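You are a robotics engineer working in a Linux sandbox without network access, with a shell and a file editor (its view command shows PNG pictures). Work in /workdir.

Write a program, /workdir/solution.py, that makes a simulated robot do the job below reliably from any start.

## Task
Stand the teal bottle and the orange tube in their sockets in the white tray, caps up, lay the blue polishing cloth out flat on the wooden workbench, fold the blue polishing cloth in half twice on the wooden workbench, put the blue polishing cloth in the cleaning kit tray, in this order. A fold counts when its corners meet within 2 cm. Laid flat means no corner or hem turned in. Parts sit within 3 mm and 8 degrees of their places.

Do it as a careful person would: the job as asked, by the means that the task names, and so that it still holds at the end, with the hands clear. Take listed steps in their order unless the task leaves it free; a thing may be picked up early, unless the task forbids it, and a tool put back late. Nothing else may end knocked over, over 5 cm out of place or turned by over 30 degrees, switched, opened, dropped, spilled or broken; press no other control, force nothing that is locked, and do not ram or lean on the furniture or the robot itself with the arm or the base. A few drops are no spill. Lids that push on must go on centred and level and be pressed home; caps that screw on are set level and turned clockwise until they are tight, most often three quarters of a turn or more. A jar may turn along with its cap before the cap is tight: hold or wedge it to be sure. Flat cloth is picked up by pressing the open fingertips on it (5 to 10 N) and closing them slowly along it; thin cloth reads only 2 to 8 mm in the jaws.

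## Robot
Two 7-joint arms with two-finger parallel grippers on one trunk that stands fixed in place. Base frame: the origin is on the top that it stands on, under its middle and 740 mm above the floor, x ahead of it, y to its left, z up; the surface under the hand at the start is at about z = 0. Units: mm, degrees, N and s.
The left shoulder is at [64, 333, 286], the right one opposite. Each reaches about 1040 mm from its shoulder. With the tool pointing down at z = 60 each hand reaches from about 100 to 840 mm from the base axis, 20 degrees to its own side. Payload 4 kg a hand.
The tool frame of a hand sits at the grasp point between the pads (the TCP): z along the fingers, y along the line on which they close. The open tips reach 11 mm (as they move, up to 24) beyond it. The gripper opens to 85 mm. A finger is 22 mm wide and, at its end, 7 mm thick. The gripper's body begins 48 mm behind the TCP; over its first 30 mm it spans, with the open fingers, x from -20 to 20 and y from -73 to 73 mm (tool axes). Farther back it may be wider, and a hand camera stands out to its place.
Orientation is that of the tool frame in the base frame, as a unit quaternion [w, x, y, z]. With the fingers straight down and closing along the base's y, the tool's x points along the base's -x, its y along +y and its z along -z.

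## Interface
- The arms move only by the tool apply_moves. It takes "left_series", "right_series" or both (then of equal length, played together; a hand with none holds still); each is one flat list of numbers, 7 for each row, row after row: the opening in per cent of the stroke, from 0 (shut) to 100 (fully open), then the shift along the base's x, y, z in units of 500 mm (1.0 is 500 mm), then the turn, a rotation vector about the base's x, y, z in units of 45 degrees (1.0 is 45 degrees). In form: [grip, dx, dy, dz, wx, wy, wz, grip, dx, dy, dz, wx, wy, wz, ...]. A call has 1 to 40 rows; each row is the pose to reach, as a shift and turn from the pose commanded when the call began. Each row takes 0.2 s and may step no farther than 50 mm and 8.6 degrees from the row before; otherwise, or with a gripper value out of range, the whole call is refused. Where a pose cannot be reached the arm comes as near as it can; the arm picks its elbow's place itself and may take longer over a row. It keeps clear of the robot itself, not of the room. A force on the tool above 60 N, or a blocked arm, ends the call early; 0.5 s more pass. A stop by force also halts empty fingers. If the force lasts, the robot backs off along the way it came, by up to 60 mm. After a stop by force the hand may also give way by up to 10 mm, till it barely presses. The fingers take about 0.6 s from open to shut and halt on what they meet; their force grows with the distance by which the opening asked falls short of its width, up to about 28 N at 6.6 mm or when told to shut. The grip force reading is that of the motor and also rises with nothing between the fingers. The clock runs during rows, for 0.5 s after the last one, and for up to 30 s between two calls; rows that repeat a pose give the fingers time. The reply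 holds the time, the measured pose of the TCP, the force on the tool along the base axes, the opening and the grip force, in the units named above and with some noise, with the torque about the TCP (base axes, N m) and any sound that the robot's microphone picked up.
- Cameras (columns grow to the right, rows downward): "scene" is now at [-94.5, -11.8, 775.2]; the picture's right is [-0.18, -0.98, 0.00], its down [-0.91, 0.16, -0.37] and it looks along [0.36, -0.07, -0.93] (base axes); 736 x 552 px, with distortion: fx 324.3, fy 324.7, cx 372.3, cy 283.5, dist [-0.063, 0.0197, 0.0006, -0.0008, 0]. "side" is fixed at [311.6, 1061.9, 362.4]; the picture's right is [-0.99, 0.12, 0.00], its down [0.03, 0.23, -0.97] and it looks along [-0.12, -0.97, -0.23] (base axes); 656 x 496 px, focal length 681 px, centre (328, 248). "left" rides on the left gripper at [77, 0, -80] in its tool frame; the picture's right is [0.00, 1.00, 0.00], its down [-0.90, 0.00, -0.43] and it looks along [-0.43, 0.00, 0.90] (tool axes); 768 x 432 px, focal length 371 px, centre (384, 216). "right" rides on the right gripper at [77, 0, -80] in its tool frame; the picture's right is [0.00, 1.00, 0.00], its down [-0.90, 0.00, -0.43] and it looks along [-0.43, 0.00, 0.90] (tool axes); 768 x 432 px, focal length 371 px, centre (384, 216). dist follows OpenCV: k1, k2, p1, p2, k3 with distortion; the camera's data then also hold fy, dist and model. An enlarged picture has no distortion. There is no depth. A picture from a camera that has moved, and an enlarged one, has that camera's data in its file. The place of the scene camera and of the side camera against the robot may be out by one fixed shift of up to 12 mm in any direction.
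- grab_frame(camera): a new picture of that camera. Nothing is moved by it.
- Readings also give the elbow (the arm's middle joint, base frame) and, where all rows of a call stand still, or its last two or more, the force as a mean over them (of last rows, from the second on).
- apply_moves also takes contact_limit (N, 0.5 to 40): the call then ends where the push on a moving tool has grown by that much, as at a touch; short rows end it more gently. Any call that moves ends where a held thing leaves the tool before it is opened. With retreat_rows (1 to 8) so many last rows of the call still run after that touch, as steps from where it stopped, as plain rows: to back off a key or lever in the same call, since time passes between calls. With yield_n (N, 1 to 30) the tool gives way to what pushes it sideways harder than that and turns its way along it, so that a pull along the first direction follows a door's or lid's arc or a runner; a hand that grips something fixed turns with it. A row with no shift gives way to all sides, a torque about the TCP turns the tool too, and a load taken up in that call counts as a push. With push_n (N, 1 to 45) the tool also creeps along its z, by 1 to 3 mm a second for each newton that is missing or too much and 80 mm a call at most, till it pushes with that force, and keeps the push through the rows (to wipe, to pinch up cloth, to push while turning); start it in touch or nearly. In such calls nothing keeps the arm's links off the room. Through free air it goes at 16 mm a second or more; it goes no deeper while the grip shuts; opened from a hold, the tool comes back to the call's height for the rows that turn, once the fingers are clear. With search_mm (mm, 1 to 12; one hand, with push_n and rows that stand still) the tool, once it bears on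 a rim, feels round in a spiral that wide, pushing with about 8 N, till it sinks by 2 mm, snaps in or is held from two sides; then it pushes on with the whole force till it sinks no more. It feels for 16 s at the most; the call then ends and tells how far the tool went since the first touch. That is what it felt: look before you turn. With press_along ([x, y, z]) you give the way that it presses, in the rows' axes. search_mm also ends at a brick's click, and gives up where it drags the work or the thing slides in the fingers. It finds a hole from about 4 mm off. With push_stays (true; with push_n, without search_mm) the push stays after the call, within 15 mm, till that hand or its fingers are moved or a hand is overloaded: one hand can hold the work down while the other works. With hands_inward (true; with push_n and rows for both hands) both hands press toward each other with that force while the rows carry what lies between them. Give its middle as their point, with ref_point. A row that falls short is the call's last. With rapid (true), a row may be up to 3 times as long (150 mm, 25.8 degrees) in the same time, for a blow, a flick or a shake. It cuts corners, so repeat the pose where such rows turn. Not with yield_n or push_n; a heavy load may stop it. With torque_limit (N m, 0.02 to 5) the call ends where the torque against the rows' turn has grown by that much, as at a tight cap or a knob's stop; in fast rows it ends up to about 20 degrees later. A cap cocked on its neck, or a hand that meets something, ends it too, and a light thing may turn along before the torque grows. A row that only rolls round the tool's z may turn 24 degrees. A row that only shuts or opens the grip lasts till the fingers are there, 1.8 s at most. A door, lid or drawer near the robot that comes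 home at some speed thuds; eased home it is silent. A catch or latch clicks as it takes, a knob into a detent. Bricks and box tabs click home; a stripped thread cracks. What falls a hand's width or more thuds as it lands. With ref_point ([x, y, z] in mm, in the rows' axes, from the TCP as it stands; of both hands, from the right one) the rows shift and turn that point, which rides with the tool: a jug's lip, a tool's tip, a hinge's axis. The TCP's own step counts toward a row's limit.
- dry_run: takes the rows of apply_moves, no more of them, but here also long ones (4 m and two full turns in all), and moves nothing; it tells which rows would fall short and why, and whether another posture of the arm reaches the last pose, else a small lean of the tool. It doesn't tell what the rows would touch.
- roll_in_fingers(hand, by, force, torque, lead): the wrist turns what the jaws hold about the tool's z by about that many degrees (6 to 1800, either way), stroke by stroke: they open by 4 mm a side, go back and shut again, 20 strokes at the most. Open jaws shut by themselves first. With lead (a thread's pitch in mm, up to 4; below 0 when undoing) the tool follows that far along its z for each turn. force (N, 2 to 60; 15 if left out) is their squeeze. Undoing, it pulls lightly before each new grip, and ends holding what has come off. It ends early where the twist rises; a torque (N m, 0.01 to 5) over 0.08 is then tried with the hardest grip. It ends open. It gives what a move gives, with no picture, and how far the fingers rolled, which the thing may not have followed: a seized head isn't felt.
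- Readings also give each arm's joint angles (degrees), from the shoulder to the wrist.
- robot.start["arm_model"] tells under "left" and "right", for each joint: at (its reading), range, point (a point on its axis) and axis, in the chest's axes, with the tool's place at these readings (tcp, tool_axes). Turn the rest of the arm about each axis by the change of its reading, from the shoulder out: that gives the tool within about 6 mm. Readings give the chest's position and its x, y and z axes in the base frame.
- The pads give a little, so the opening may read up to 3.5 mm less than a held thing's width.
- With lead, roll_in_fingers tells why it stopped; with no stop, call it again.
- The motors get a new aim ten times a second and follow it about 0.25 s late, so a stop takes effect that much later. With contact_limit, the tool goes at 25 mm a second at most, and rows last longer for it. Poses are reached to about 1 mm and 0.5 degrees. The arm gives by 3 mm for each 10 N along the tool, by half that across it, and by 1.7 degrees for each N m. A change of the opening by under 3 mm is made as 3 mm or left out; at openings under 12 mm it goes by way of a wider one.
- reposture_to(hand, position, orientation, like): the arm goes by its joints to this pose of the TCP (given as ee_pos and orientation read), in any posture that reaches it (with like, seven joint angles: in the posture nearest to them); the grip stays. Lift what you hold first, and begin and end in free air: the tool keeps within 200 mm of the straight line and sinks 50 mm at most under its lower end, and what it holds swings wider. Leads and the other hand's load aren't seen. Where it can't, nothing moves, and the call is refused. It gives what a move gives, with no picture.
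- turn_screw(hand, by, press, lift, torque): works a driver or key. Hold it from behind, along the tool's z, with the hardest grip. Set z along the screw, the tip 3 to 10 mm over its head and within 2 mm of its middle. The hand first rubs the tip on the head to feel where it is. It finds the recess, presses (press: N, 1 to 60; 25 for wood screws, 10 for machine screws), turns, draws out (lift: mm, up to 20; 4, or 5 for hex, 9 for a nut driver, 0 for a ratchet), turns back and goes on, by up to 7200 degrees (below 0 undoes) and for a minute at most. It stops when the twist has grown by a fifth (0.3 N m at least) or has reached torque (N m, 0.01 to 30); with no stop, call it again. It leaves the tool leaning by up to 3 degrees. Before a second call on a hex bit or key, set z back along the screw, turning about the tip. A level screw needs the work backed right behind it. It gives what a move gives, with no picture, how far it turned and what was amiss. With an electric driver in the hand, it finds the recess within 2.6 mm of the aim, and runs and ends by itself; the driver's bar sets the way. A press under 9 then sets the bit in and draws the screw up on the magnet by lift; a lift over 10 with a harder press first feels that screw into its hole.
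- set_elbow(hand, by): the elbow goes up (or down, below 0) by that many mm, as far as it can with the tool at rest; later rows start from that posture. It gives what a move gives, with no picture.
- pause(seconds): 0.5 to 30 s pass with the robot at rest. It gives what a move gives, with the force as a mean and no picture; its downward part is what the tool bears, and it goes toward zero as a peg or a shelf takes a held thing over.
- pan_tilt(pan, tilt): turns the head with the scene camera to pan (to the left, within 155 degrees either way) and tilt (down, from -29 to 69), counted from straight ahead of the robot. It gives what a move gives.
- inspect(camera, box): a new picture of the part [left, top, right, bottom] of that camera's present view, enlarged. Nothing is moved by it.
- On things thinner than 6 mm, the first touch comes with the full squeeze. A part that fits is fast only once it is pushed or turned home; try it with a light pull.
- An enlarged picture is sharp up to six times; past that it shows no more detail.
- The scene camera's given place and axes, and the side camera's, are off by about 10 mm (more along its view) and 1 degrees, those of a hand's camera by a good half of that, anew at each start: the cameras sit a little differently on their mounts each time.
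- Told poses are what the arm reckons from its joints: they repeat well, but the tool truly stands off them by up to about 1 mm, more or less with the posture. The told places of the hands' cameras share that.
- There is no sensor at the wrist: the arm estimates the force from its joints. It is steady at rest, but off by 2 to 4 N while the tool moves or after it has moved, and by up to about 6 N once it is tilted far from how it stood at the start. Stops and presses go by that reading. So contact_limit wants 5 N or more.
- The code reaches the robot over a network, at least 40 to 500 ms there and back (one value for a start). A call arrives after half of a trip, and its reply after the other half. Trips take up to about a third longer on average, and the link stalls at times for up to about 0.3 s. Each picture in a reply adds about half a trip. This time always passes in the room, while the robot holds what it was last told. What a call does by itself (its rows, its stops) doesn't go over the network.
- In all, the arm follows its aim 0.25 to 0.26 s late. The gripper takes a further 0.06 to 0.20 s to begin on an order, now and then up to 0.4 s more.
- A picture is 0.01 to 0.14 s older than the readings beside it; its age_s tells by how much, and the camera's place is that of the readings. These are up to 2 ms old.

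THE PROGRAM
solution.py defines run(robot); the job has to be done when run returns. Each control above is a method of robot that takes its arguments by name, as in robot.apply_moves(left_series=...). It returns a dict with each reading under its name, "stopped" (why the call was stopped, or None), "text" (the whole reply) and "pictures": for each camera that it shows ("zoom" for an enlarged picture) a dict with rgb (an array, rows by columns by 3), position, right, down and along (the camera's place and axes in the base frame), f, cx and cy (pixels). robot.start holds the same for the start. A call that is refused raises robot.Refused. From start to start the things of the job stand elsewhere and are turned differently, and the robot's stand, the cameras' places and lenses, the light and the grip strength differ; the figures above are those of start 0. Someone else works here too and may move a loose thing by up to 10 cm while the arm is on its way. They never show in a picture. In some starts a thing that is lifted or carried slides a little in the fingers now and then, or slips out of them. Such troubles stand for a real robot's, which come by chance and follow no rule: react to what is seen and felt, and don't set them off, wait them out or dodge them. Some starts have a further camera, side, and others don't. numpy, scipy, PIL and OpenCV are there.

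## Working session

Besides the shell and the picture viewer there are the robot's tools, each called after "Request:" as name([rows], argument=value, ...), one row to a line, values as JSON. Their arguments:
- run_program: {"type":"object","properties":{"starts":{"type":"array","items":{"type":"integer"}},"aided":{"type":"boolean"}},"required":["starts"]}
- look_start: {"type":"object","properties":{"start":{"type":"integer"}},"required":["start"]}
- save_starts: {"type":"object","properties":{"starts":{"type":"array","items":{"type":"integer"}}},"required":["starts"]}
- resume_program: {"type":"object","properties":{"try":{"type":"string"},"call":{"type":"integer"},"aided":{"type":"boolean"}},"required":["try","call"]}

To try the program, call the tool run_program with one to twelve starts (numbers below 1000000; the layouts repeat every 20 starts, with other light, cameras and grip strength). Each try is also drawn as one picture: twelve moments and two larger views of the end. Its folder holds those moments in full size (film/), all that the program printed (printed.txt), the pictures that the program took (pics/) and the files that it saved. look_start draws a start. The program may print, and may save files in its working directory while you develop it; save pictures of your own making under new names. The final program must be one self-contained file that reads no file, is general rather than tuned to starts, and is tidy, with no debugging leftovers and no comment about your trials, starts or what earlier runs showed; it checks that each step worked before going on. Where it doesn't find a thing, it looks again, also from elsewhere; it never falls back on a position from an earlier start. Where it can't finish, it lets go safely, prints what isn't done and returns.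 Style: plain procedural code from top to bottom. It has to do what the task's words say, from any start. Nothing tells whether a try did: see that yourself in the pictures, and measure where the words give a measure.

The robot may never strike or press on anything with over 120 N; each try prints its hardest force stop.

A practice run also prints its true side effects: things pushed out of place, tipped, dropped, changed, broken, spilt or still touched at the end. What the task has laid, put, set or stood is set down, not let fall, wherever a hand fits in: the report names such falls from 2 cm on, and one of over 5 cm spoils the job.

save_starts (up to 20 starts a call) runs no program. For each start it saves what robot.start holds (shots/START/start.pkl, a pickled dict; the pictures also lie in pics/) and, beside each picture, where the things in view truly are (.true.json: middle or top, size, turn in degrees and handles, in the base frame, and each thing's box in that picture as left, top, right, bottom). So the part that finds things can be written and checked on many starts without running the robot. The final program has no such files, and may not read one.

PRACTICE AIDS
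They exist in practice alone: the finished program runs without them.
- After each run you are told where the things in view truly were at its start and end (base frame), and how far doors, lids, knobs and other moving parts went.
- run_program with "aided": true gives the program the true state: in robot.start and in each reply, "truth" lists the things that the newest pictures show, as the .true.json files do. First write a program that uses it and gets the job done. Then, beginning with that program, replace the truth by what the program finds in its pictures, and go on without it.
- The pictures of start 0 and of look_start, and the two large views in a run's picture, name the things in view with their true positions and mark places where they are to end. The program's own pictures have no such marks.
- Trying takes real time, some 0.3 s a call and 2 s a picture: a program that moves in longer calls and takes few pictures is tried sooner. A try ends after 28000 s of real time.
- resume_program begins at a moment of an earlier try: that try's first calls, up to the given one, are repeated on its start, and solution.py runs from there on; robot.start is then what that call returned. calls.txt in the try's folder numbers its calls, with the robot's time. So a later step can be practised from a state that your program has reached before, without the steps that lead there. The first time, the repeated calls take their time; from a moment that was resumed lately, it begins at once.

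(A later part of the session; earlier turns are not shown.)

Request:
run_program(starts=[0,1,2,4,5,6,7,8,9,10,11,12], aided=true)

```text
start 0: the program ran to its end; ended at 140 s after 51 calls; force stops 0; side effects: none; picture: runs/020_start0/film.png
truly, at the start (base frame, mm): teal mist bottle middle [478.0, -210.0, 16.0], turned -84.0 degrees; orange swab tube middle [330.0, -205.0, 9.0], turned 0.0 degrees; blue polishing cloth middle [364.0, 90.0, 16.0], its own corners [[296.0, 162.0, 13.0], [351.0, 89.0, 1.0], [385.0, -76.0, 1.0], [431.0, 176.0, 1.0]], 36% lying open; wooden workbench top [339.0, -135.0, 0.0], turned 90.0 degrees; cleaning kit tray top [340.0, -353.0, 4.0], turned 90.0 degrees; cleaning kit tray middle [340.0, -385.0, 15.0], turned -90.0 degrees
truly, at the end (base frame, mm): teal mist bottle middle [478.0, -210.0, 16.0], turned -84.0 degrees; orange swab tube middle [330.0, -205.0, 9.0], turned 0.0 degrees; blue polishing cloth middle [344.0, -367.0, 11.0], its own corners [[266.0, -295.0, 5.0], [285.0, -339.0, 13.0], [278.0, -310.0, 14.0], [285.0, -292.0, 5.0]], 23% lying open; wooden workbench top [339.0, -135.0, 0.0], turned 90.0 degrees; cleaning kit tray top [340.0, -353.0, 4.0], turned 90.0 degrees; cleaning kit tray middle [340.0, -385.0, 15.0], turned -90.0 degrees; purple t-shirt middle [469.0, -717.0, 44.0], its own corners (two of the hem, then the upper outer ends) [[562.0, -709.0, 4.0], [458.0, -736.0, 2.0], [549.0, -589.0, 12.0], [537.0, -777.0, 1.0]], the middle of its top edge [358.0, -686.0, 4.0], 12% lying open
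V ((60, 9, (0, 0)), (66, 10, 18), (44, 68, 0))
flat 293 183 1 283 -104 7 567 -125 1 573 157 1 sides 281 287 285 282 shear 2.8
[2.4, 2.4]
fold1 [] along 5 8 lat -11 -7 = 12 11 z 7 8 9 4
drag -28 34 32 -26
hang2 [3.1, 3.1] along -1 6 -7 1 lat 11 -3 -10 2 = 57 z 7 14 1 9
fold2 [] along 4 4 -11 3 lat 11 1 -14 2 = 30 z 1 11 7 1
drag 27 25 29 27
hang3 [3.1] along -18 28 -6 -4 lat 16 -30 2 13 = 99 z 1 47 13 15
tray [] along -12 6 0 6 lat 14 -30 -1 17 = 49 z 5 13 14 5
t 139.4

start 1: the program ran to its end; ended at 122 s after 50 calls; force stops 0; side effects: none; picture: runs/020_start1/film.png
truly, at the start (base frame, mm): teal mist bottle middle [441.0, -202.0, 16.0], turned -94.0 degrees; orange swab tube middle [330.0, -205.0, 9.0], turned 0.0 degrees; blue polishing cloth middle [364.0, 90.0, 16.0], its own corners [[296.0, 162.0, 13.0], [351.0, 89.0, 1.0], [385.0, -77.0, 1.0], [431.0, 175.0, 1.0]], 36% lying open; wooden workbench top [339.0, -135.0, 0.0], turned 90.0 degrees; cleaning kit tray top [340.0, -354.0, 4.0], turned 90.0 degrees; cleaning kit tray middle [340.0, -385.0, 15.0], turned -90.0 degrees
truly, at the end (base frame, mm): teal mist bottle middle [441.0, -202.0, 16.0], turned -94.0 degrees; orange swab tube middle [330.0, -205.0, 9.0], turned 0.0 degrees; blue polishing cloth middle [352.0, -352.0, 11.0], its own corners [[277.0, -278.0, 5.0], [297.0, -290.0, 15.0], [286.0, -294.0, 16.0], [282.0, -294.0, 6.0]], 23% lying open; wooden workbench top [339.0, -135.0, 0.0], turned 90.0 degrees; cleaning kit tray top [340.0, -354.0, 4.0], turned 90.0 degrees; cleaning kit tray middle [340.0, -385.0, 15.0], turned -90.0 degrees; purple t-shirt middle [468.0, -718.0, 44.0], its own corners (two of the hem, then the upper outer ends) [[562.0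, -710.0, 4.0], [458.0, -737.0, 2.0], [549.0, -589.0, 12.0], [537.0, -777.0, 1.0]], the middle of its top edge [358.0, -686.0, 4.0], 12% lying open
V ((68, 9, (0, 0)), (74, 10, 18), (50, 80, 0))
flat 294 180 1 287 -107 7 566 -123 1 574 157 1 sides 281 287 280 280 shear 2.6
[2.4, 2.4]
fold1 [] along 6 6 lat -11 -10 = 13 12 z 5 8 9 3
drag -29 29 30 -25
hang2 [2.4, 2.7] along -2 6 -6 1 lat 12 -6 -7 0 = 50 z 5 13 1 8
fold2 [] along 7 1 -12 4 lat 11 -3 -6 -2 = 26 z 1 11 8 1
drag 26 32 30 27
hang3 [3.5] along -14 18 0 -4 lat 10 -2 -2 -6 = 46 z 11 43 24 20
tray [] along -8 12 0 -4 lat 11 -1 -5 -5 = 25 z 5 15 16 6
t 121.3

start 2: the program ran to its end; ended at 129 s after 51 calls; force stops 0; side effects: none; picture: runs/020_start2/film.png
truly, at the start (base frame, mm): teal mist bottle middle [444.0, -187.0, 16.0], turned -95.0 degrees; orange swab tube middle [330.0, -205.0, 9.0], turned 0.0 degrees; blue polishing cloth middle [364.0, 90.0, 16.0], its own corners [[296.0, 162.0, 13.0], [351.0, 89.0, 1.0], [385.0, -76.0, 1.0], [431.0, 176.0, 1.0]], 36% lying open; wooden workbench top [339.0, -135.0, 0.0], turned 90.0 degrees; cleaning kit tray top [340.0, -353.0, 4.0], turned 90.0 degrees; cleaning kit tray middle [340.0, -385.0, 15.0], turned -90.0 degrees
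truly, at the end (base frame, mm): teal mist bottle middle [444.0, -187.0, 16.0], turned -95.0 degrees; orange swab tube middle [330.0, -205.0, 9.0], turned 0.0 degrees; blue polishing cloth middle [357.0, -347.0, 14.0], its own corners [[298.0, -263.0, 5.0], [302.0, -286.0, 14.0], [290.0, -288.0, 12.0], [291.0, -284.0, 6.0]], 23% lying open; wooden workbench top [339.0, -135.0, 0.0], turned 90.0 degrees; cleaning kit tray top [340.0, -353.0, 4.0], turned 90.0 degrees; cleaning kit tray middle [340.0, -385.0, 15.0], turned -90.0 degrees; purple t-shirt middle [469.0, -717.0, 44.0], its own corners (two of the hem, then the upper outer ends) [[562.0, -709.0, 4.0], [458.0, -736.0, 2.0], [549.0, -589.0, 12.0], [537.0, -777.0, 1.0]], the middle of its top edge [358.0, -686.0, 4.0], 12% lying open
V ((60, 9, (0, 0)), (82, 10, 18), (44, 68, 22))
flat 292 187 3 281 -104 7 558 -124 12 567 157 2 sides 277 291 278 281 shear 3.0
[2.4, 2.4]
fold1 [] along 3 5 lat -12 -13 = 13 16 z 9 8 1 5
drag -33 39 39 -29
hang2 [2.4, 4.1] along -5 14 -5 -3 lat 0 0 1 -2 = 38 z 5 24 5 7
fold2 [] along -1 9 -5 -3 lat -7 10 -2 -1 = 20 z 1 9 4 1
drag 25 28 29 29
hang3 [3.6] along -8 16 -3 -5 lat 12 -4 -2 -5 = 52 z 28 52 33 31
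tray [] along 3 7 -5 -4 lat 17 -6 -8 -4 = 27 z 5 14 12 6
t 128.4

start 4: the program ran to its end; ended at 148 s after 51 calls; force stops 0; side effects: none; picture: runs/020_start4/film.png
truly, at the start (base frame, mm): teal mist bottle middle [468.0, -188.0, 16.0], turned -97.0 degrees; orange swab tube middle [330.0, -205.0, 9.0], turned 0.0 degrees; blue polishing cloth middle [364.0, 90.0, 16.0], its own corners [[296.0, 162.0, 13.0], [351.0, 89.0, 1.0], [385.0, -76.0, 1.0], [431.0, 176.0, 1.0]], 36% lying open; wooden workbench top [339.0, -135.0, 0.0], turned 90.0 degrees; cleaning kit tray top [340.0, -353.0, 4.0], turned 90.0 degrees; cleaning kit tray middle [340.0, -385.0, 15.0], turned -90.0 degrees
truly, at the end (base frame, mm): teal mist bottle middle [468.0, -188.0, 16.0], turned -97.0 degrees; orange swab tube middle [330.0, -205.0, 9.0], turned 0.0 degrees; blue polishing cloth middle [353.0, -355.0, 12.0], its own corners [[311.0, -270.0, 5.0], [300.0, -286.0, 14.0], [286.0, -288.0, 8.0], [301.0, -291.0, 5.0]], 24% lying open; wooden workbench top [339.0, -135.0, 0.0], turned 90.0 degrees; cleaning kit tray top [340.0, -353.0, 4.0], turned 90.0 degrees; cleaning kit tray middle [340.0, -385.0, 15.0], turned -90.0 degrees; purple t-shirt middle [469.0, -717.0, 44.0], its own corners (two of the hem, then the upper outer ends) [[562.0, -709.0, 4.0], [458.0, -736.0, 2.0], [549.0, -589.0, 12.0], [537.0, -777.0, 1.0]], the middle of its top edge [358.0, -686.0, 4.0], 12% lying open
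V ((68, 9, (0, 0)), (66, 10, 18), (50, 80, 22))
flat 293 188 1 282 -102 7 562 -125 1 567 158 2 sides 276 290 281 283 shear 3.3
[3.2, 3.2]
fold1 [] along 7 5 lat -13 -11 = 15 12 z 7 7 7 3
drag -31 31 29 -27
hang2 [10.1, 3.2] along 2 6 -8 0 lat 11 -3 -1 -7 = 54 z 11 15 1 9
fold2 [] along 7 4 -12 1 lat 9 2 -2 -8 = 22 z 1 9 4 1
drag 41 42 41 39
hang3 [6.8] along 0 8 -10 3 lat 11 -3 -1 -7 = 33 z 38 46 28 41
tray [] along 12 0 -14 2 lat 14 -2 -4 -7 = 31 z 5 14 8 5
t 146.9

start 5: the program ran to its end; ended at 129 s after 51 calls; force stops 0; side effects: none; picture: runs/020_start5/film.png
truly, at the start (base frame, mm): teal mist bottle middle [422.0, -195.0, 16.0], turned -93.0 degrees; orange swab tube middle [330.0, -205.0, 9.0], turned 0.0 degrees; blue polishing cloth middle [364.0, 90.0, 16.0], its own corners [[296.0, 162.0, 13.0], [351.0, 89.0, 1.0], [385.0, -76.0, 1.0], [431.0, 176.0, 1.0]], 36% lying open; wooden workbench top [339.0, -135.0, 0.0], turned 90.0 degrees; cleaning kit tray top [340.0, -353.0, 4.0], turned 90.0 degrees; cleaning kit tray middle [340.0, -385.0, 15.0], turned -90.0 degrees
truly, at the end (base frame, mm): teal mist bottle middle [422.0, -195.0, 16.0], turned -93.0 degrees; orange swab tube middle [330.0, -205.0, 9.0], turned 0.0 degrees; blue polishing cloth middle [360.0, -346.0, 11.0], its own corners [[291.0, -277.0, 5.0], [309.0, -273.0, 14.0], [296.0, -283.0, 15.0], [295.0, -282.0, 6.0]], 22% lying open; wooden workbench top [339.0, -135.0, 0.0], turned 90.0 degrees; cleaning kit tray top [340.0, -353.0, 4.0], turned 90.0 degrees; cleaning kit tray middle [340.0, -385.0, 15.0], turned -90.0 degrees; purple t-shirt middle [469.0, -717.0, 44.0], its own corners (two of the hem, then the upper outer ends) [[562.0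, -709.0, 4.0], [458.0, -736.0, 2.0], [549.0, -589.0, 12.0], [537.0, -777.0, 1.0]], the middle of its top edge [358.0, -686.0, 4.0], 12% lying open
V ((60, 9, (4, -4)), (74, 10, 18), (44, 68, 0))
flat 291 176 1 287 -112 6 568 -124 1 569 156 1 sides 279 288 281 280 shear 2.5
[5.3, 2.0]
fold1 [] along 9 5 lat -11 -11 = 15 12 z 6 7 8 3
drag -33 43 39 -30
hang2 [3.6, 3.1] along -3 14 -5 -5 lat 6 3 -2 -8 = 50 z 9 26 7 7
fold2 [] along -1 12 -6 -5 lat 5 6 -4 -7 = 23 z 1 10 10 1
drag 24 24 27 24
hang3 [4.8] along -12 16 0 -4 lat 0 7 -1 -6 = 42 z 17 45 28 24
tray [] along -7 11 -2 -3 lat 2 6 -4 -3 = 21 z 5 14 15 6
t 128.5

start 6: the program ran to its end; ended at 128 s after 52 calls; force stops 0; side effects: none; picture: runs/020_start6/film.png
truly, at the start (base frame, mm): teal mist bottle middle [459.0, -197.0, 16.0], turned -87.0 degrees; orange swab tube middle [330.0, -205.0, 9.0], turned 0.0 degrees; blue polishing cloth middle [364.0, 90.0, 16.0], its own corners [[296.0, 162.0, 13.0], [351.0, 89.0, 1.0], [385.0, -76.0, 1.0], [431.0, 176.0, 1.0]], 36% lying open; wooden workbench top [339.0, -135.0, 0.0], turned 90.0 degrees; cleaning kit tray top [340.0, -353.0, 4.0], turned 90.0 degrees; cleaning kit tray middle [340.0, -385.0, 15.0], turned -90.0 degrees
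truly, at the end (base frame, mm): teal mist bottle middle [459.0, -197.0, 16.0], turned -87.0 degrees; orange swab tube middle [330.0, -205.0, 9.0], turned 0.0 degrees; blue polishing cloth middle [375.0, -357.0, 17.0], its own corners [[361.0, -286.0, 5.0], [308.0, -288.0, 12.0], [300.0, -283.0, 8.0], [309.0, -321.0, 5.0]], 23% lying open; wooden workbench top [339.0, -135.0, 0.0], turned 90.0 degrees; cleaning kit tray top [340.0, -353.0, 4.0], turned 90.0 degrees; cleaning kit tray middle [340.0, -385.0, 15.0], turned -90.0 degrees; purple t-shirt middle [469.0, -717.0, 44.0], its own corners (two of the hem, then the upper outer ends) [[562.0, -709.0, 4.0], [458.0, -736.0, 2.0], [549.0, -589.0, 12.0], [537.0, -777.0, 1.0]], the middle of its top edge [358.0, -686.0, 4.0], 12% lying open
V ((68, 9, (4, -4)), (82, 10, 18), (50, 80, 0))
flat 293 187 2 281 -102 6 560 -125 11 567 157 1 sides 276 289 280 282 shear 3.1
[2.3, 2.3]
fold1 [] along 4 6 lat -12 -14 = 13 16 z 8 7 1 4
drag -37 41 41 -31
hang2 [3.3, 2.6] along 1 15 -7 -10 lat 7 1 15 -23 = 80 z 24 38 16 13
fold2 [] along 36 1 -18 -19 lat 7 11 11 -29 = 65 z 1 3 1 1
drag 19 4 14 25
hang3 [3.6] along 16 2 -11 -6 lat 6 6 13 -25 = 40 z 73 59 46 51
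tray [] along 42 -12 -20 -10 lat 8 6 12 -26 = 63 z 5 12 8 5
t 127.9

start 7: the program ran to its end; ended at 127 s after 50 calls; force stops 0; side effects: none; picture: runs/020_start7/film.png
truly, at the start (base frame, mm): teal mist bottle middle [467.0, -184.0, 16.0], turned -71.0 degrees; orange swab tube middle [330.0, -205.0, 9.0], turned 0.0 degrees; blue polishing cloth middle [364.0, 90.0, 16.0], its own corners [[296.0, 162.0, 13.0], [351.0, 89.0, 1.0], [385.0, -76.0, 1.0], [431.0, 176.0, 1.0]], 36% lying open; wooden workbench top [339.0, -135.0, 0.0], turned 90.0 degrees; cleaning kit tray top [340.0, -353.0, 4.0], turned 90.0 degrees; cleaning kit tray middle [340.0, -385.0, 15.0], turned -90.0 degrees
truly, at the end (base frame, mm): teal mist bottle middle [467.0, -184.0, 16.0], turned -71.0 degrees; orange swab tube middle [330.0, -205.0, 9.0], turned 0.0 degrees; blue polishing cloth middle [352.0, -350.0, 12.0], its own corners [[316.0, -263.0, 5.0], [291.0, -289.0, 14.0], [278.0, -288.0, 12.0], [276.0, -293.0, 5.0]], 26% lying open; wooden workbench top [339.0, -135.0, 0.0], turned 90.0 degrees; cleaning kit tray top [340.0, -353.0, 4.0], turned 90.0 degrees; cleaning kit tray middle [340.0, -385.0, 15.0], turned -90.0 degrees; purple t-shirt middle [469.0, -717.0, 44.0], its own corners (two of the hem, then the upper outer ends) [[562.0, -709.0, 4.0], [458.0, -736.0, 2.0], [549.0, -589.0, 12.0], [537.0, -777.0, 1.0]], the middle of its top edge [358.0, -686.0, 4.0], 12% lying open
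V ((60, 9, (4, -4)), (66, 10, 28), (44, 68, 22))
flat 289 174 3 288 -115 7 574 -125 1 569 155 1 sides 281 289 286 280 shear 2.7
[2.3, 2.3]
fold1 [] along 9 3 lat -9 -8 = 14 9 z 9 7 8 4
drag -40 37 39 -26
hang2 [2.3, 2.7] along 11 5 -11 -5 lat 24 -7 -8 -9 = 65 z 23 17 1 7
fold2 [] along 26 -3 -16 -6 lat 23 -4 -7 -11 = 52 z 1 10 6 1
drag 24 31 26 22
hang3 [2.7] along -2 15 -4 -8 lat -2 3 6 -8 = 53 z 17 34 15 11
tray [] along 26 1 -12 -14 lat 20 -6 -5 -10 = 50 z 5 14 12 5
t 127.1

start 8: the program ran to its end; ended at 89 s after 32 calls; force stops 0; side effects: kit cloth is still touched; picture: runs/020_start8/film.png
truly, at the start (base frame, mm): teal mist bottle middle [463.0, -199.0, 16.0], turned -87.0 degrees; orange swab tube middle [330.0, -205.0, 9.0], turned 0.0 degrees; blue polishing cloth middle [364.0, 90.0, 16.0], its own corners [[296.0, 162.0, 13.0], [351.0, 89.0, 1.0], [385.0, -76.0, 1.0], [431.0, 176.0, 1.0]], 36% lying open; wooden workbench top [339.0, -135.0, 0.0], turned 90.0 degrees; cleaning kit tray top [340.0, -353.0, 4.0], turned 90.0 degrees; cleaning kit tray middle [340.0, -385.0, 15.0], turned -90.0 degrees
truly, at the end (base frame, mm): teal mist bottle middle [463.0, -199.0, 16.0], turned -87.0 degrees; orange swab tube middle [330.0, -205.0, 9.0], turned 0.0 degrees; blue polishing cloth middle [379.0, -100.0, 77.0], its own corners [[316.0, -61.0, 3.0], [322.0, -113.0, 31.0], [307.0, -96.0, 29.0], [328.0, -71.0, 6.0]], 10% lying open; wooden workbench top [339.0, -135.0, 0.0], turned 90.0 degrees; cleaning kit tray top [340.0, -353.0, 4.0], turned 90.0 degrees; cleaning kit tray middle [340.0, -385.0, 15.0], turned -90.0 degrees
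V ((68, 9, (4, -4)), (74, 10, 28), (50, 80, 22))
flat 294 183 3 285 -103 7 567 -123 1 571 157 3 sides 278 286 283 280 shear 2.9
[2.4, 2.4]
fold1 [] along 4 8 lat -11 -11 = 13 14 z 10 8 9 5
drag -23 45 46 -20
TROUBLE slip

start 9: the program ran to its end; ended at 131 s after 51 calls; force stops 0; side effects: none; picture: runs/020_start9/film.png
truly, at the start (base frame, mm): teal mist bottle middle [476.0, -201.0, 16.0], turned -79.0 degrees; orange swab tube middle [330.0, -205.0, 9.0], turned 0.0 degrees; blue polishing cloth middle [364.0, 90.0, 16.0], its own corners [[296.0, 162.0, 13.0], [351.0, 89.0, 1.0], [385.0, -76.0, 1.0], [431.0, 176.0, 1.0]], 36% lying open; wooden workbench top [339.0, -135.0, 0.0], turned 90.0 degrees; cleaning kit tray top [340.0, -353.0, 4.0], turned 90.0 degrees; cleaning kit tray middle [340.0, -385.0, 15.0], turned -90.0 degrees
truly, at the end (base frame, mm): teal mist bottle middle [476.0, -201.0, 16.0], turned -79.0 degrees; orange swab tube middle [330.0, -205.0, 9.0], turned 0.0 degrees; blue polishing cloth middle [351.0, -355.0, 12.0], its own corners [[296.0, -273.0, 5.0], [308.0, -281.0, 13.0], [268.0, -312.0, 6.0], [272.0, -299.0, 5.0]], 24% lying open; wooden workbench top [339.0, -135.0, 0.0], turned 90.0 degrees; cleaning kit tray top [340.0, -353.0, 4.0], turned 90.0 degrees; cleaning kit tray middle [340.0, -385.0, 15.0], turned -90.0 degrees; purple t-shirt middle [469.0, -717.0, 44.0], its own corners (two of the hem, then the upper outer ends) [[562.0, -709.0, 4.0], [458.0, -736.0, 2.0], [549.0, -589.0, 12.0], [537.0, -777.0, 1.0]], the middle of its top edge [358.0, -686.0, 4.0], 12% lying open
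V ((60, 9, (-4, 4)), (82, 10, 28), (44, 68, 0))
flat 290 184 2 283 -106 7 561 -124 11 568 159 1 sides 279 290 279 283 shear 3.0
[1.9, 2.6]
fold1 [] along -11 9 lat -18 -17 = 23 20 z 3 8 2 13
drag -35 39 38 -30
hang2 [2.9, 10.2] along -3 15 -7 -5 lat 8 12 -14 -6 = 75 z 5 23 1 3
fold2 [] along 15 23 -21 -17 lat 19 22 -25 -16 = 65 z 1 6 1 1
drag 28 36 34 32
hang3 [3.5] along -2 28 -14 -12 lat 12 12 -18 -6 = 55 z 20 49 8 9
tray [] along 10 22 -18 -14 lat 18 10 -21 -8 = 51 z 5 13 6 5
t 130.8

start 10: the program ran to its end; ended at 130 s after 51 calls; force stops 0; side effects: none; picture: runs/020_start10/film.png
truly, at the start (base frame, mm): teal mist bottle middle [461.0, -196.0, 16.0], turned -100.0 degrees; orange swab tube middle [330.0, -205.0, 9.0], turned 0.0 degrees; blue polishing cloth middle [364.0, 90.0, 16.0], its own corners [[296.0, 162.0, 13.0], [351.0, 89.0, 1.0], [385.0, -76.0, 1.0], [431.0, 176.0, 1.0]], 36% lying open; wooden workbench top [339.0, -135.0, 0.0], turned 90.0 degrees; cleaning kit tray top [340.0, -353.0, 4.0], turned 90.0 degrees; cleaning kit tray middle [340.0, -385.0, 15.0], turned -90.0 degrees
truly, at the end (base frame, mm): teal mist bottle middle [461.0, -196.0, 16.0], turned -100.0 degrees; orange swab tube middle [330.0, -205.0, 9.0], turned 0.0 degrees; blue polishing cloth middle [353.0, -351.0, 15.0], its own corners [[310.0, -281.0, 5.0], [291.0, -297.0, 17.0], [288.0, -307.0, 19.0], [288.0, -294.0, 5.0]], 20% lying open; wooden workbench top [339.0, -135.0, 0.0], turned 90.0 degrees; cleaning kit tray top [340.0, -353.0, 4.0], turned 90.0 degrees; cleaning kit tray middle [340.0, -385.0, 15.0], turned -90.0 degrees; purple t-shirt middle [469.0, -717.0, 44.0], its own corners (two of the hem, then the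 upper outer ends) [[562.0, -709.0, 4.0], [458.0, -736.0, 2.0], [549.0, -589.0, 12.0], [537.0, -777.0, 1.0]], the middle of its top edge [358.0, -686.0, 4.0], 12% lying open
V ((68, 9, (-4, 4)), (66, 10, 28), (50, 80, 0))
flat 294 179 1 289 -108 7 572 -123 1 570 157 2 sides 277 287 283 280 shear 2.8
[2.4, 2.4]
fold1 [] along 6 8 lat -12 -9 = 14 12 z 6 8 9 3
drag -31 28 26 -23
hang2 [2.4, 2.8] along -1 5 -7 2 lat 19 -8 -13 1 = 58 z 8 14 2 11
fold2 [] along 4 1 -9 4 lat 15 -2 -16 2 = 35 z 1 12 12 2
drag 25 28 36 26
hang3 [4.8] along -12 13 0 -2 lat 12 -6 -10 4 = 44 z 31 56 43 41
tray [] along 16 -3 -6 -6 lat 14 -2 -12 1 = 37 z 5 17 19 5
t 130.0

start 11: the program ran to its end; ended at 135 s after 51 calls; force stops 0; side effects: none; picture: runs/020_start11/film.png
truly, at the start (base frame, mm): teal mist bottle middle [469.0, -191.0, 16.0], turned -111.0 degrees; orange swab tube middle [330.0, -205.0, 9.0], turned 0.0 degrees; blue polishing cloth middle [364.0, 90.0, 16.0], its own corners [[296.0, 162.0, 13.0], [351.0, 89.0, 1.0], [385.0, -76.0, 1.0], [431.0, 176.0, 1.0]], 36% lying open; wooden workbench top [339.0, -135.0, 0.0], turned 90.0 degrees; cleaning kit tray top [340.0, -353.0, 4.0], turned 90.0 degrees; cleaning kit tray middle [340.0, -385.0, 15.0], turned -90.0 degrees
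truly, at the end (base frame, mm): teal mist bottle middle [469.0, -191.0, 16.0], turned -111.0 degrees; orange swab tube middle [330.0, -205.0, 9.0], turned 0.0 degrees; blue polishing cloth middle [347.0, -351.0, 15.0], its own corners [[256.0, -286.0, 5.0], [306.0, -278.0, 5.0], [278.0, -297.0, 12.0], [312.0, -289.0, 6.0]], 24% lying open; wooden workbench top [339.0, -135.0, 0.0], turned 90.0 degrees; cleaning kit tray top [340.0, -353.0, 4.0], turned 90.0 degrees; cleaning kit tray middle [340.0, -385.0, 15.0], turned -90.0 degrees; purple t-shirt middle [469.0, -717.0, 44.0], its own corners (two of the hem, then the upper outer ends) [[562.0, -709.0, 4.0], [458.0, -736.0, 2.0], [549.0, -589.0, 12.0], [537.0, -777.0, 1.0]], the middle of its top edge [358.0, -686.0, 4.0], 12% lying open
V ((60, 9, (-4, 4)), (74, 10, 28), (44, 68, 22))
flat 292 178 1 286 -110 7 568 -122 1 572 157 1 sides 281 288 282 279 shear 2.2
[2.0, 4.8]
fold1 [] along -11 33 lat -29 -22 = 33 41 z 1 1 10 10
drag -36 38 36 -34
hang2 [3.2, 3.2] along -8 12 -14 10 lat 8 10 -20 2 = 43 z 6 26 1 25
fold2 [] along -1 9 -22 14 lat 5 11 -22 6 = 47 z 1 1 7 1
drag 34 35 31 35
hang3 [3.2] along -28 20 -8 18 lat 12 4 -12 -4 = 53 z 1 49 21 47
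tray [] along -32 18 -10 24 lat 2 10 -10 -2 = 56 z 5 5 12 6
t 134.9

start 12: the program ran to its end; ended at 144 s after 51 calls; force stops 0; side effects: none; picture: runs/020_start12/film.png
truly, at the start (base frame, mm): teal mist bottle middle [436.0, -203.0, 16.0], turned -101.0 degrees; orange swab tube middle [330.0, -205.0, 9.0], turned 0.0 degrees; blue polishing cloth middle [364.0, 90.0, 16.0], its own corners [[296.0, 162.0, 13.0], [351.0, 89.0, 1.0], [385.0, -76.0, 1.0], [431.0, 176.0, 1.0]], 36% lying open; wooden workbench top [339.0, -135.0, 0.0], turned 90.0 degrees; cleaning kit tray top [340.0, -353.0, 4.0], turned 90.0 degrees
truly, at the end (base frame, mm): teal mist bottle middle [436.0, -203.0, 16.0], turned -101.0 degrees; orange swab tube middle [330.0, -205.0, 9.0], turned 0.0 degrees; blue polishing cloth middle [375.0, -324.0, 24.0], its own corners [[362.0, -262.0, 5.0], [389.0, -267.0, 8.0], [382.0, -253.0, 18.0], [345.0, -283.0, 5.0]], 15% lying open; wooden workbench top [339.0, -135.0, 0.0], turned 90.0 degrees; cleaning kit tray top [340.0, -353.0, 4.0], turned 90.0 degrees; cleaning kit tray middle [340.0, -385.0, 15.0], turned -90.0 degrees; purple t-shirt middle [469.0, -717.0, 44.0], its own corners (two of the hem, then the upper outer ends) [[562.0, -709.0, 4.0], [458.0, -736.0, 2.0], [549.0, -589.0, 12.0], [537.0, -777.0, 1.0]], the middle of its top edge [358.0, -686.0, 4.0], 12% lying open
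V ((68, 9, (-4, 4)), (82, 10, 28), (50, 80, 22))
flat 288 176 1 283 -113 7 566 -124 1 567 156 1 sides 280 289 283 280 shear 2.2
[2.4, 2.4]
fold1 [] along 4 6 lat -11 -9 = 12 11 z 6 8 9 3
drag -37 42 43 -30
hang2 [2.9, 3.3] along -15 20 12 -16 lat 3 3 17 -24 = 68 z 6 41 33 5
fold2 [] along -7 9 12 -13 lat 3 0 19 -22 = 49 z 1 3 8 1
drag 34 17 19 33
hang3 [3.3] along -18 30 12 -24 lat 0 3 18 -22 = 61 z 82 131 113 76
tray [] along -8 20 12 -24 lat 4 -1 13 -17 = 49 z 5 8 18 5
t 143.0
```

```bash
cd /workdir; ls; wc -l src/*.py t/s6.py
```

```text
kin.py
last.sh
mk.sh
mont.py
pics
runs
shots
solution.py
src
start0
t
v
  306 src/a_base.py
  186 src/b_sight.py
   95 src/c_parts.py
   50 src/d_cloth.py
   46 src/dbg.py
  133 t/s6.py
  816 total
```

```bash
cd /workdir; cat src/a_base.py
```

```text
import numpy as np
import cv2
from scipy.optimize import least_squares
from scipy.spatial.transform import Rotation

UP = np.array([0.0, 0.0, 1.0])
DOWN = np.diag([-1.0, 1.0, -1.0])
HANDS = ("left", "right")
SIDE = {"left": 1.0, "right": -1.0}
STROKE = 85.0
CEILING = 555.0          # joint centres stay this low, under the wall shelf
WALL = 640.0             # and this near, clear of the wall behind the bench

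READY = np.array([-89.0, 65.0, -121.0, 127.0, 52.0, 97.0, 133.0])
CAMERA = np.array([77.0, 0.0, -80.0])

WOOD = np.array([0.667, 0.529, 0.392], np.float32)
COLOURS = {              # hue range, saturation range and least value, once the bench is made WOOD
    "teal": ((150, 198), (0.25, 1), 0.12),
    "orange": ((5, 32), (0.63, 1), 0.3),
    "blue": ((199, 250), (0.12, 1), 0.08),
    "white": ((0, 360), (0, 0.24), 0.42),
    "bright": ((0, 360), (0.27, 1), 0.08),
}

state = {}


class Trouble(Exception):
    """A step that cannot be carried on."""


# ---------------------------------------------------------------- geometry

def unit(v):
    v = np.asarray(v, float)
    return v / max(np.linalg.norm(v), 1e-9)


def turn(vector):
    return Rotation.from_rotvec(np.asarray(vector, float), degrees=True).as_matrix()


def turn_between(r0, r1):
    return Rotation.from_matrix(r1 @ r0.T).as_rotvec(degrees=True)


def heading(v):
    return np.degrees(np.arctan2(v[1], v[0]))


def toward(angle):
    return np.array([np.cos(np.radians(angle)), np.sin(np.radians(angle))])


def wrap(angle, period=360.0):
    return (angle + period / 2) % period - period / 2


def at(xy, z):
    return np.array([xy[0], xy[1], z], float)


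def attitude(yaw, lean=0.0):
    """Fingers down with the camera looking toward yaw; lean swings the tips that way."""
    return turn([0, 0, yaw]) @ turn([0, -lean, 0]) @ DOWN


def tip_reach(gap):
    """How far the fingertips stand beyond the TCP at this opening."""
    return np.sqrt(57.0 ** 2 - (gap / 2 - 6.0) ** 2) - 32.8


# -------------------------------------------------------------------- arms

def call(name, **arguments):
    reply = getattr(state["robot"], name)(**arguments)
    if "left_ee_pos" in reply:
        state["now"] = reply
    return reply


def pose(hand):
    w, x, y, z = state["now"][hand + "_orientation"]
    return np.array(state["now"][hand + "_ee_pos"], float), Rotation.from_quat([x, y, z, w]).as_matrix()


def joints(hand):
    return np.array(state["now"][hand + "_joint angles"], float)


def gap(hand):
    return state["now"][hand + "_finger_gap"]


def force(hand):
    return np.array(state["now"][hand + "_contact_force"], float)


def forward(hand, q):
    """Tool place, tool axes, joint points and joint axes for these joint angles."""
    model = state["model"][hand]
    r, t = np.eye(3), state["chest"].copy()
    points, axes = [], []
    for p, a, change in zip(np.array(model["point"]), np.array(model["axis"]), np.asarray(q) - model["at"]):
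        points.append(r @ p + t)
        axes.append(r @ a)
        step = cv2.Rodrigues(a * np.radians(change))[0]
        t = t + r @ (p - step @ p)
        r = r @ step
    return r @ model["tcp"] + t, r @ np.array(model["tool_axes"]).T, np.array(points), np.array(axes)


def follow(hand, q, goal):
    """The posture in which the arm reaches a nearby pose with the least joint motion."""
    for _ in range(2):
        p, r, points, axes = forward(hand, q)
        error = np.r_[(goal[0] - p) / 1000, cv2.Rodrigues(goal[1] @ r.T)[0].ravel()]
        jacobian = np.vstack([np.cross(axes, p - points).T / 1000, axes.T])
        q = q + np.degrees(jacobian.T @ np.linalg.solve(jacobian @ jacobian.T + 1e-5 * np.eye(6), error))
    return q


def swung(hand, q, rise):
    """The posture after the elbow has gone up by that much with the tool at rest."""
    p, r, points, _ = forward(hand, q)
    goal = points[3, 2] + rise
    for _ in range(12):
        _, _, points, axes = forward(hand, q)
        free = np.linalg.svd(np.vstack([np.cross(axes, p - points).T / 1000, axes.T]))[2][-1]
        slope = forward(hand, q + free)[2][3, 2] - points[3, 2]
        if abs(goal - points[3, 2]) < 3 or abs(slope) < 0.2:
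            break
        q = follow(hand, q + free * np.clip((goal - points[3, 2]) / slope, -12, 12), (p, r))
    return q


def room(hand, q):
    """A posture's margin, in about degrees, to joint stops, the shelf, the wall and the bench."""
    limits = np.array(state["model"][hand]["range"])
    points = forward(hand, q)[2]
    margins = [(q - limits[:, 0]).min() - 3, (limits[:, 1] - q).min() - 3, (points[3, 2] - 200) / 4]
    for x, _, z in points[[3, 5]]:
        margins += [max(CEILING - z, 190 - x) / 4, (WALL - x) / 4]
    return min(margins)


def best_elbow(hand, q, poses):
    """The elbow shift after which the arm gets farthest along these poses, and its postures that far."""
    least = min(0.0, room(hand, q) - 1)
    best = (0, [])
    for rise in (0, -50, 50, -100, 100, -150, 150):
        posture, postures = swung(hand, q, rise), []
        if room(hand, posture) < least:
            continue
        for goal in poses:
            posture = follow(hand, posture, goal)
            if room(hand, posture) < least:
                break
            postures.append(posture)
        if len(postures) > len(best[1]):
            best = (rise, postures)
        if len(postures) == len(poses):
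            break
    return best


def end_posture(hand, route):
    """The posture in which the arm would end this route, or None if it has no way along it."""
    q = joints(hand)
    poses = steps({hand: pose(hand)}, {hand: route}, 220.0)[hand]
    while poses:
        postures = best_elbow(hand, q, poses)[1]
        if not postures:
            return None
        q, poses = postures[-1], poses[len(postures):]
    return q


def steps(starts, routes, speed):
    """Cuts the legs (place, axes, opening) of each hand's route into rows of equal count."""
    rows = {hand: [] for hand in routes}
    last = dict(starts)
    for leg in range(len(next(iter(routes.values())))):
        count = 1
        for hand, route in routes.items():
            (p0, r0), (p1, r1) = last[hand][:2], route[leg][:2]
            count = max(count, np.linalg.norm(p1 - p0) / (speed * 0.2), np.linalg.norm(turn_between(r0, r1)) / 8.0)
        count = int(np.ceil(count))
        for hand, route in routes.items():
            (p0, r0), (p1, r1, opening) = last[hand][:2], route[leg]
            spin = turn_between(r0, r1)
            for share in np.arange(1, count + 1) / count:
                rows[hand].append((p0 + share * (p1 - p0), turn(share * spin) @ r0, opening))
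            last[hand] = route[leg]
    return rows


def play(rows, **options):
    """Sends rows of (place, axes, opening in mm) for one or both hands."""
    base = {hand: pose(hand) for hand in rows}
    total = len(next(iter(rows.values())))
    done = 0
    while done < total:
        count = min(40, total - done)
        for hand in rows:
            for i in range(1, count):
                if np.linalg.norm(turn_between(base[hand][1], rows[hand][done + i][1])) > 120:
                    count = i
                    break
        series = {}
        for hand in rows:
            flat = []
            for p, r, opening in rows[hand][done:done + count]:
                flat += [np.clip(100 * opening / STROKE, 0, 100), *((p - base[hand][0]) / 500),
                         *(turn_between(base[hand][1], r) / 45)]
            series[hand + "_series"] = [float(v) for v in flat]
            base[hand] = rows[hand][done + count - 1][:2]
            state["opening"][hand] = rows[hand][done + count - 1][2]
        reply = call("apply_moves", **series, **options)
        trace(reply, list(rows), {h: rows[h][done + count - 1] for h in rows}) #DBG
        if reply["stopped"]:
            return reply["stopped"]
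        done += count
    return None


def leg(hand, p, r=None, opening=None):
    return (np.asarray(p, float), pose(hand)[1] if r is None else r,
            state["opening"][hand] if opening is None else opening)


def travel(routes, speed=220.0, **options):
    """Takes one or both hands along their legs, moving an elbow where it would be in the way."""
    rows = steps({hand: pose(hand) for hand in routes}, routes, speed)
    while any(rows.values()):
        plans = {hand: best_elbow(hand, joints(hand), rows[hand]) for hand in rows}
        count = min(len(postures) for _, postures in plans.values())
        if count == 0:
            raise Trouble("an arm has no way to its next pose")
        for hand, (rise, _) in plans.items():
            if rise:
                print('  elbow', hand, rise, count, len(rows[hand])) #DBG
                call("set_elbow", hand=hand, by=float(rise))
        stopped = play({hand: rows[hand][:count] for hand in rows}, **options)
        if stopped:
            return stopped
        rows = {hand: rows[hand][count:] for hand in rows}
    return None


def move(hand, p, r=None, opening=None, speed=220.0, **options):
    return travel({hand: [leg(hand, p, r, opening)]}, speed, **options)


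def yaw_of(hand):
    """The hand's yaw, counted through whole turns as its wrist has rolled."""
    yaw = heading(pose(hand)[1][:, 1]) - 90
    rolled = SIDE[hand] * (88 - joints(hand)[6])
    return rolled + wrap(yaw - rolled)


def swing(hand, p, yaw, lean, opening=STROKE):
    """Takes a hand to a pose high over the bench, turning it the way that its wrist allows."""
    start, now = pose(hand)[0], yaw_of(hand)
    route = []
    if abs(yaw - now) > 100:
        route.append(leg(hand, at((start + p) / 2, max(start[2], p[2], 170)), attitude((now + yaw) / 2), opening))
    elif np.linalg.norm((p - start)[:2]) > 120 and min(start[2], p[2]) < 170:
        route.append(leg(hand, at((start + p) / 2, 200), attitude((now + yaw) / 2, lean), opening))
    return travel({hand: route + [leg(hand, p, attitude(yaw, lean), opening)]})


def set_fingers(hand, opening):
    p, r = pose(hand)
    return play({hand: [(p, r, opening)]})


def reposture(hand, q):
    p, r, _, _ = forward(hand, q)
    x, y, z, w = Rotation.from_matrix(r).as_quat()
    reply = call("reposture_to", hand=hand, position=p.tolist(), orientation=[w, x, y, z], like=[float(v) for v in q])
    trace(reply, [hand]) #DBG


def lower_elbows():
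    """Draws both hands out from under the shelf and swings the elbows out and down."""
    starts = {hand: pose(hand) for hand in HANDS}

    def wrist_roll(hand, route):
        q = joints(hand)
        for row in steps(starts, {hand: route}, 200.0)[hand]:
            q = follow(hand, q, row)
        return abs(q[6])

    routes = {}
    for hand in HANDS:
        options = [[(np.array([230.0, SIDE[hand] * 520, 200.0]), attitude(SIDE[hand] * yaw), STROKE)]
                   for yaw in (0, 40, 80)]
        routes[hand] = min(options, key=lambda route: wrist_roll(hand, route))
    play(steps(starts, routes, 200.0))
    for hand in HANDS:
        reposture(hand, (joints(hand) + READY) / 2)
        reposture(hand, READY)
```

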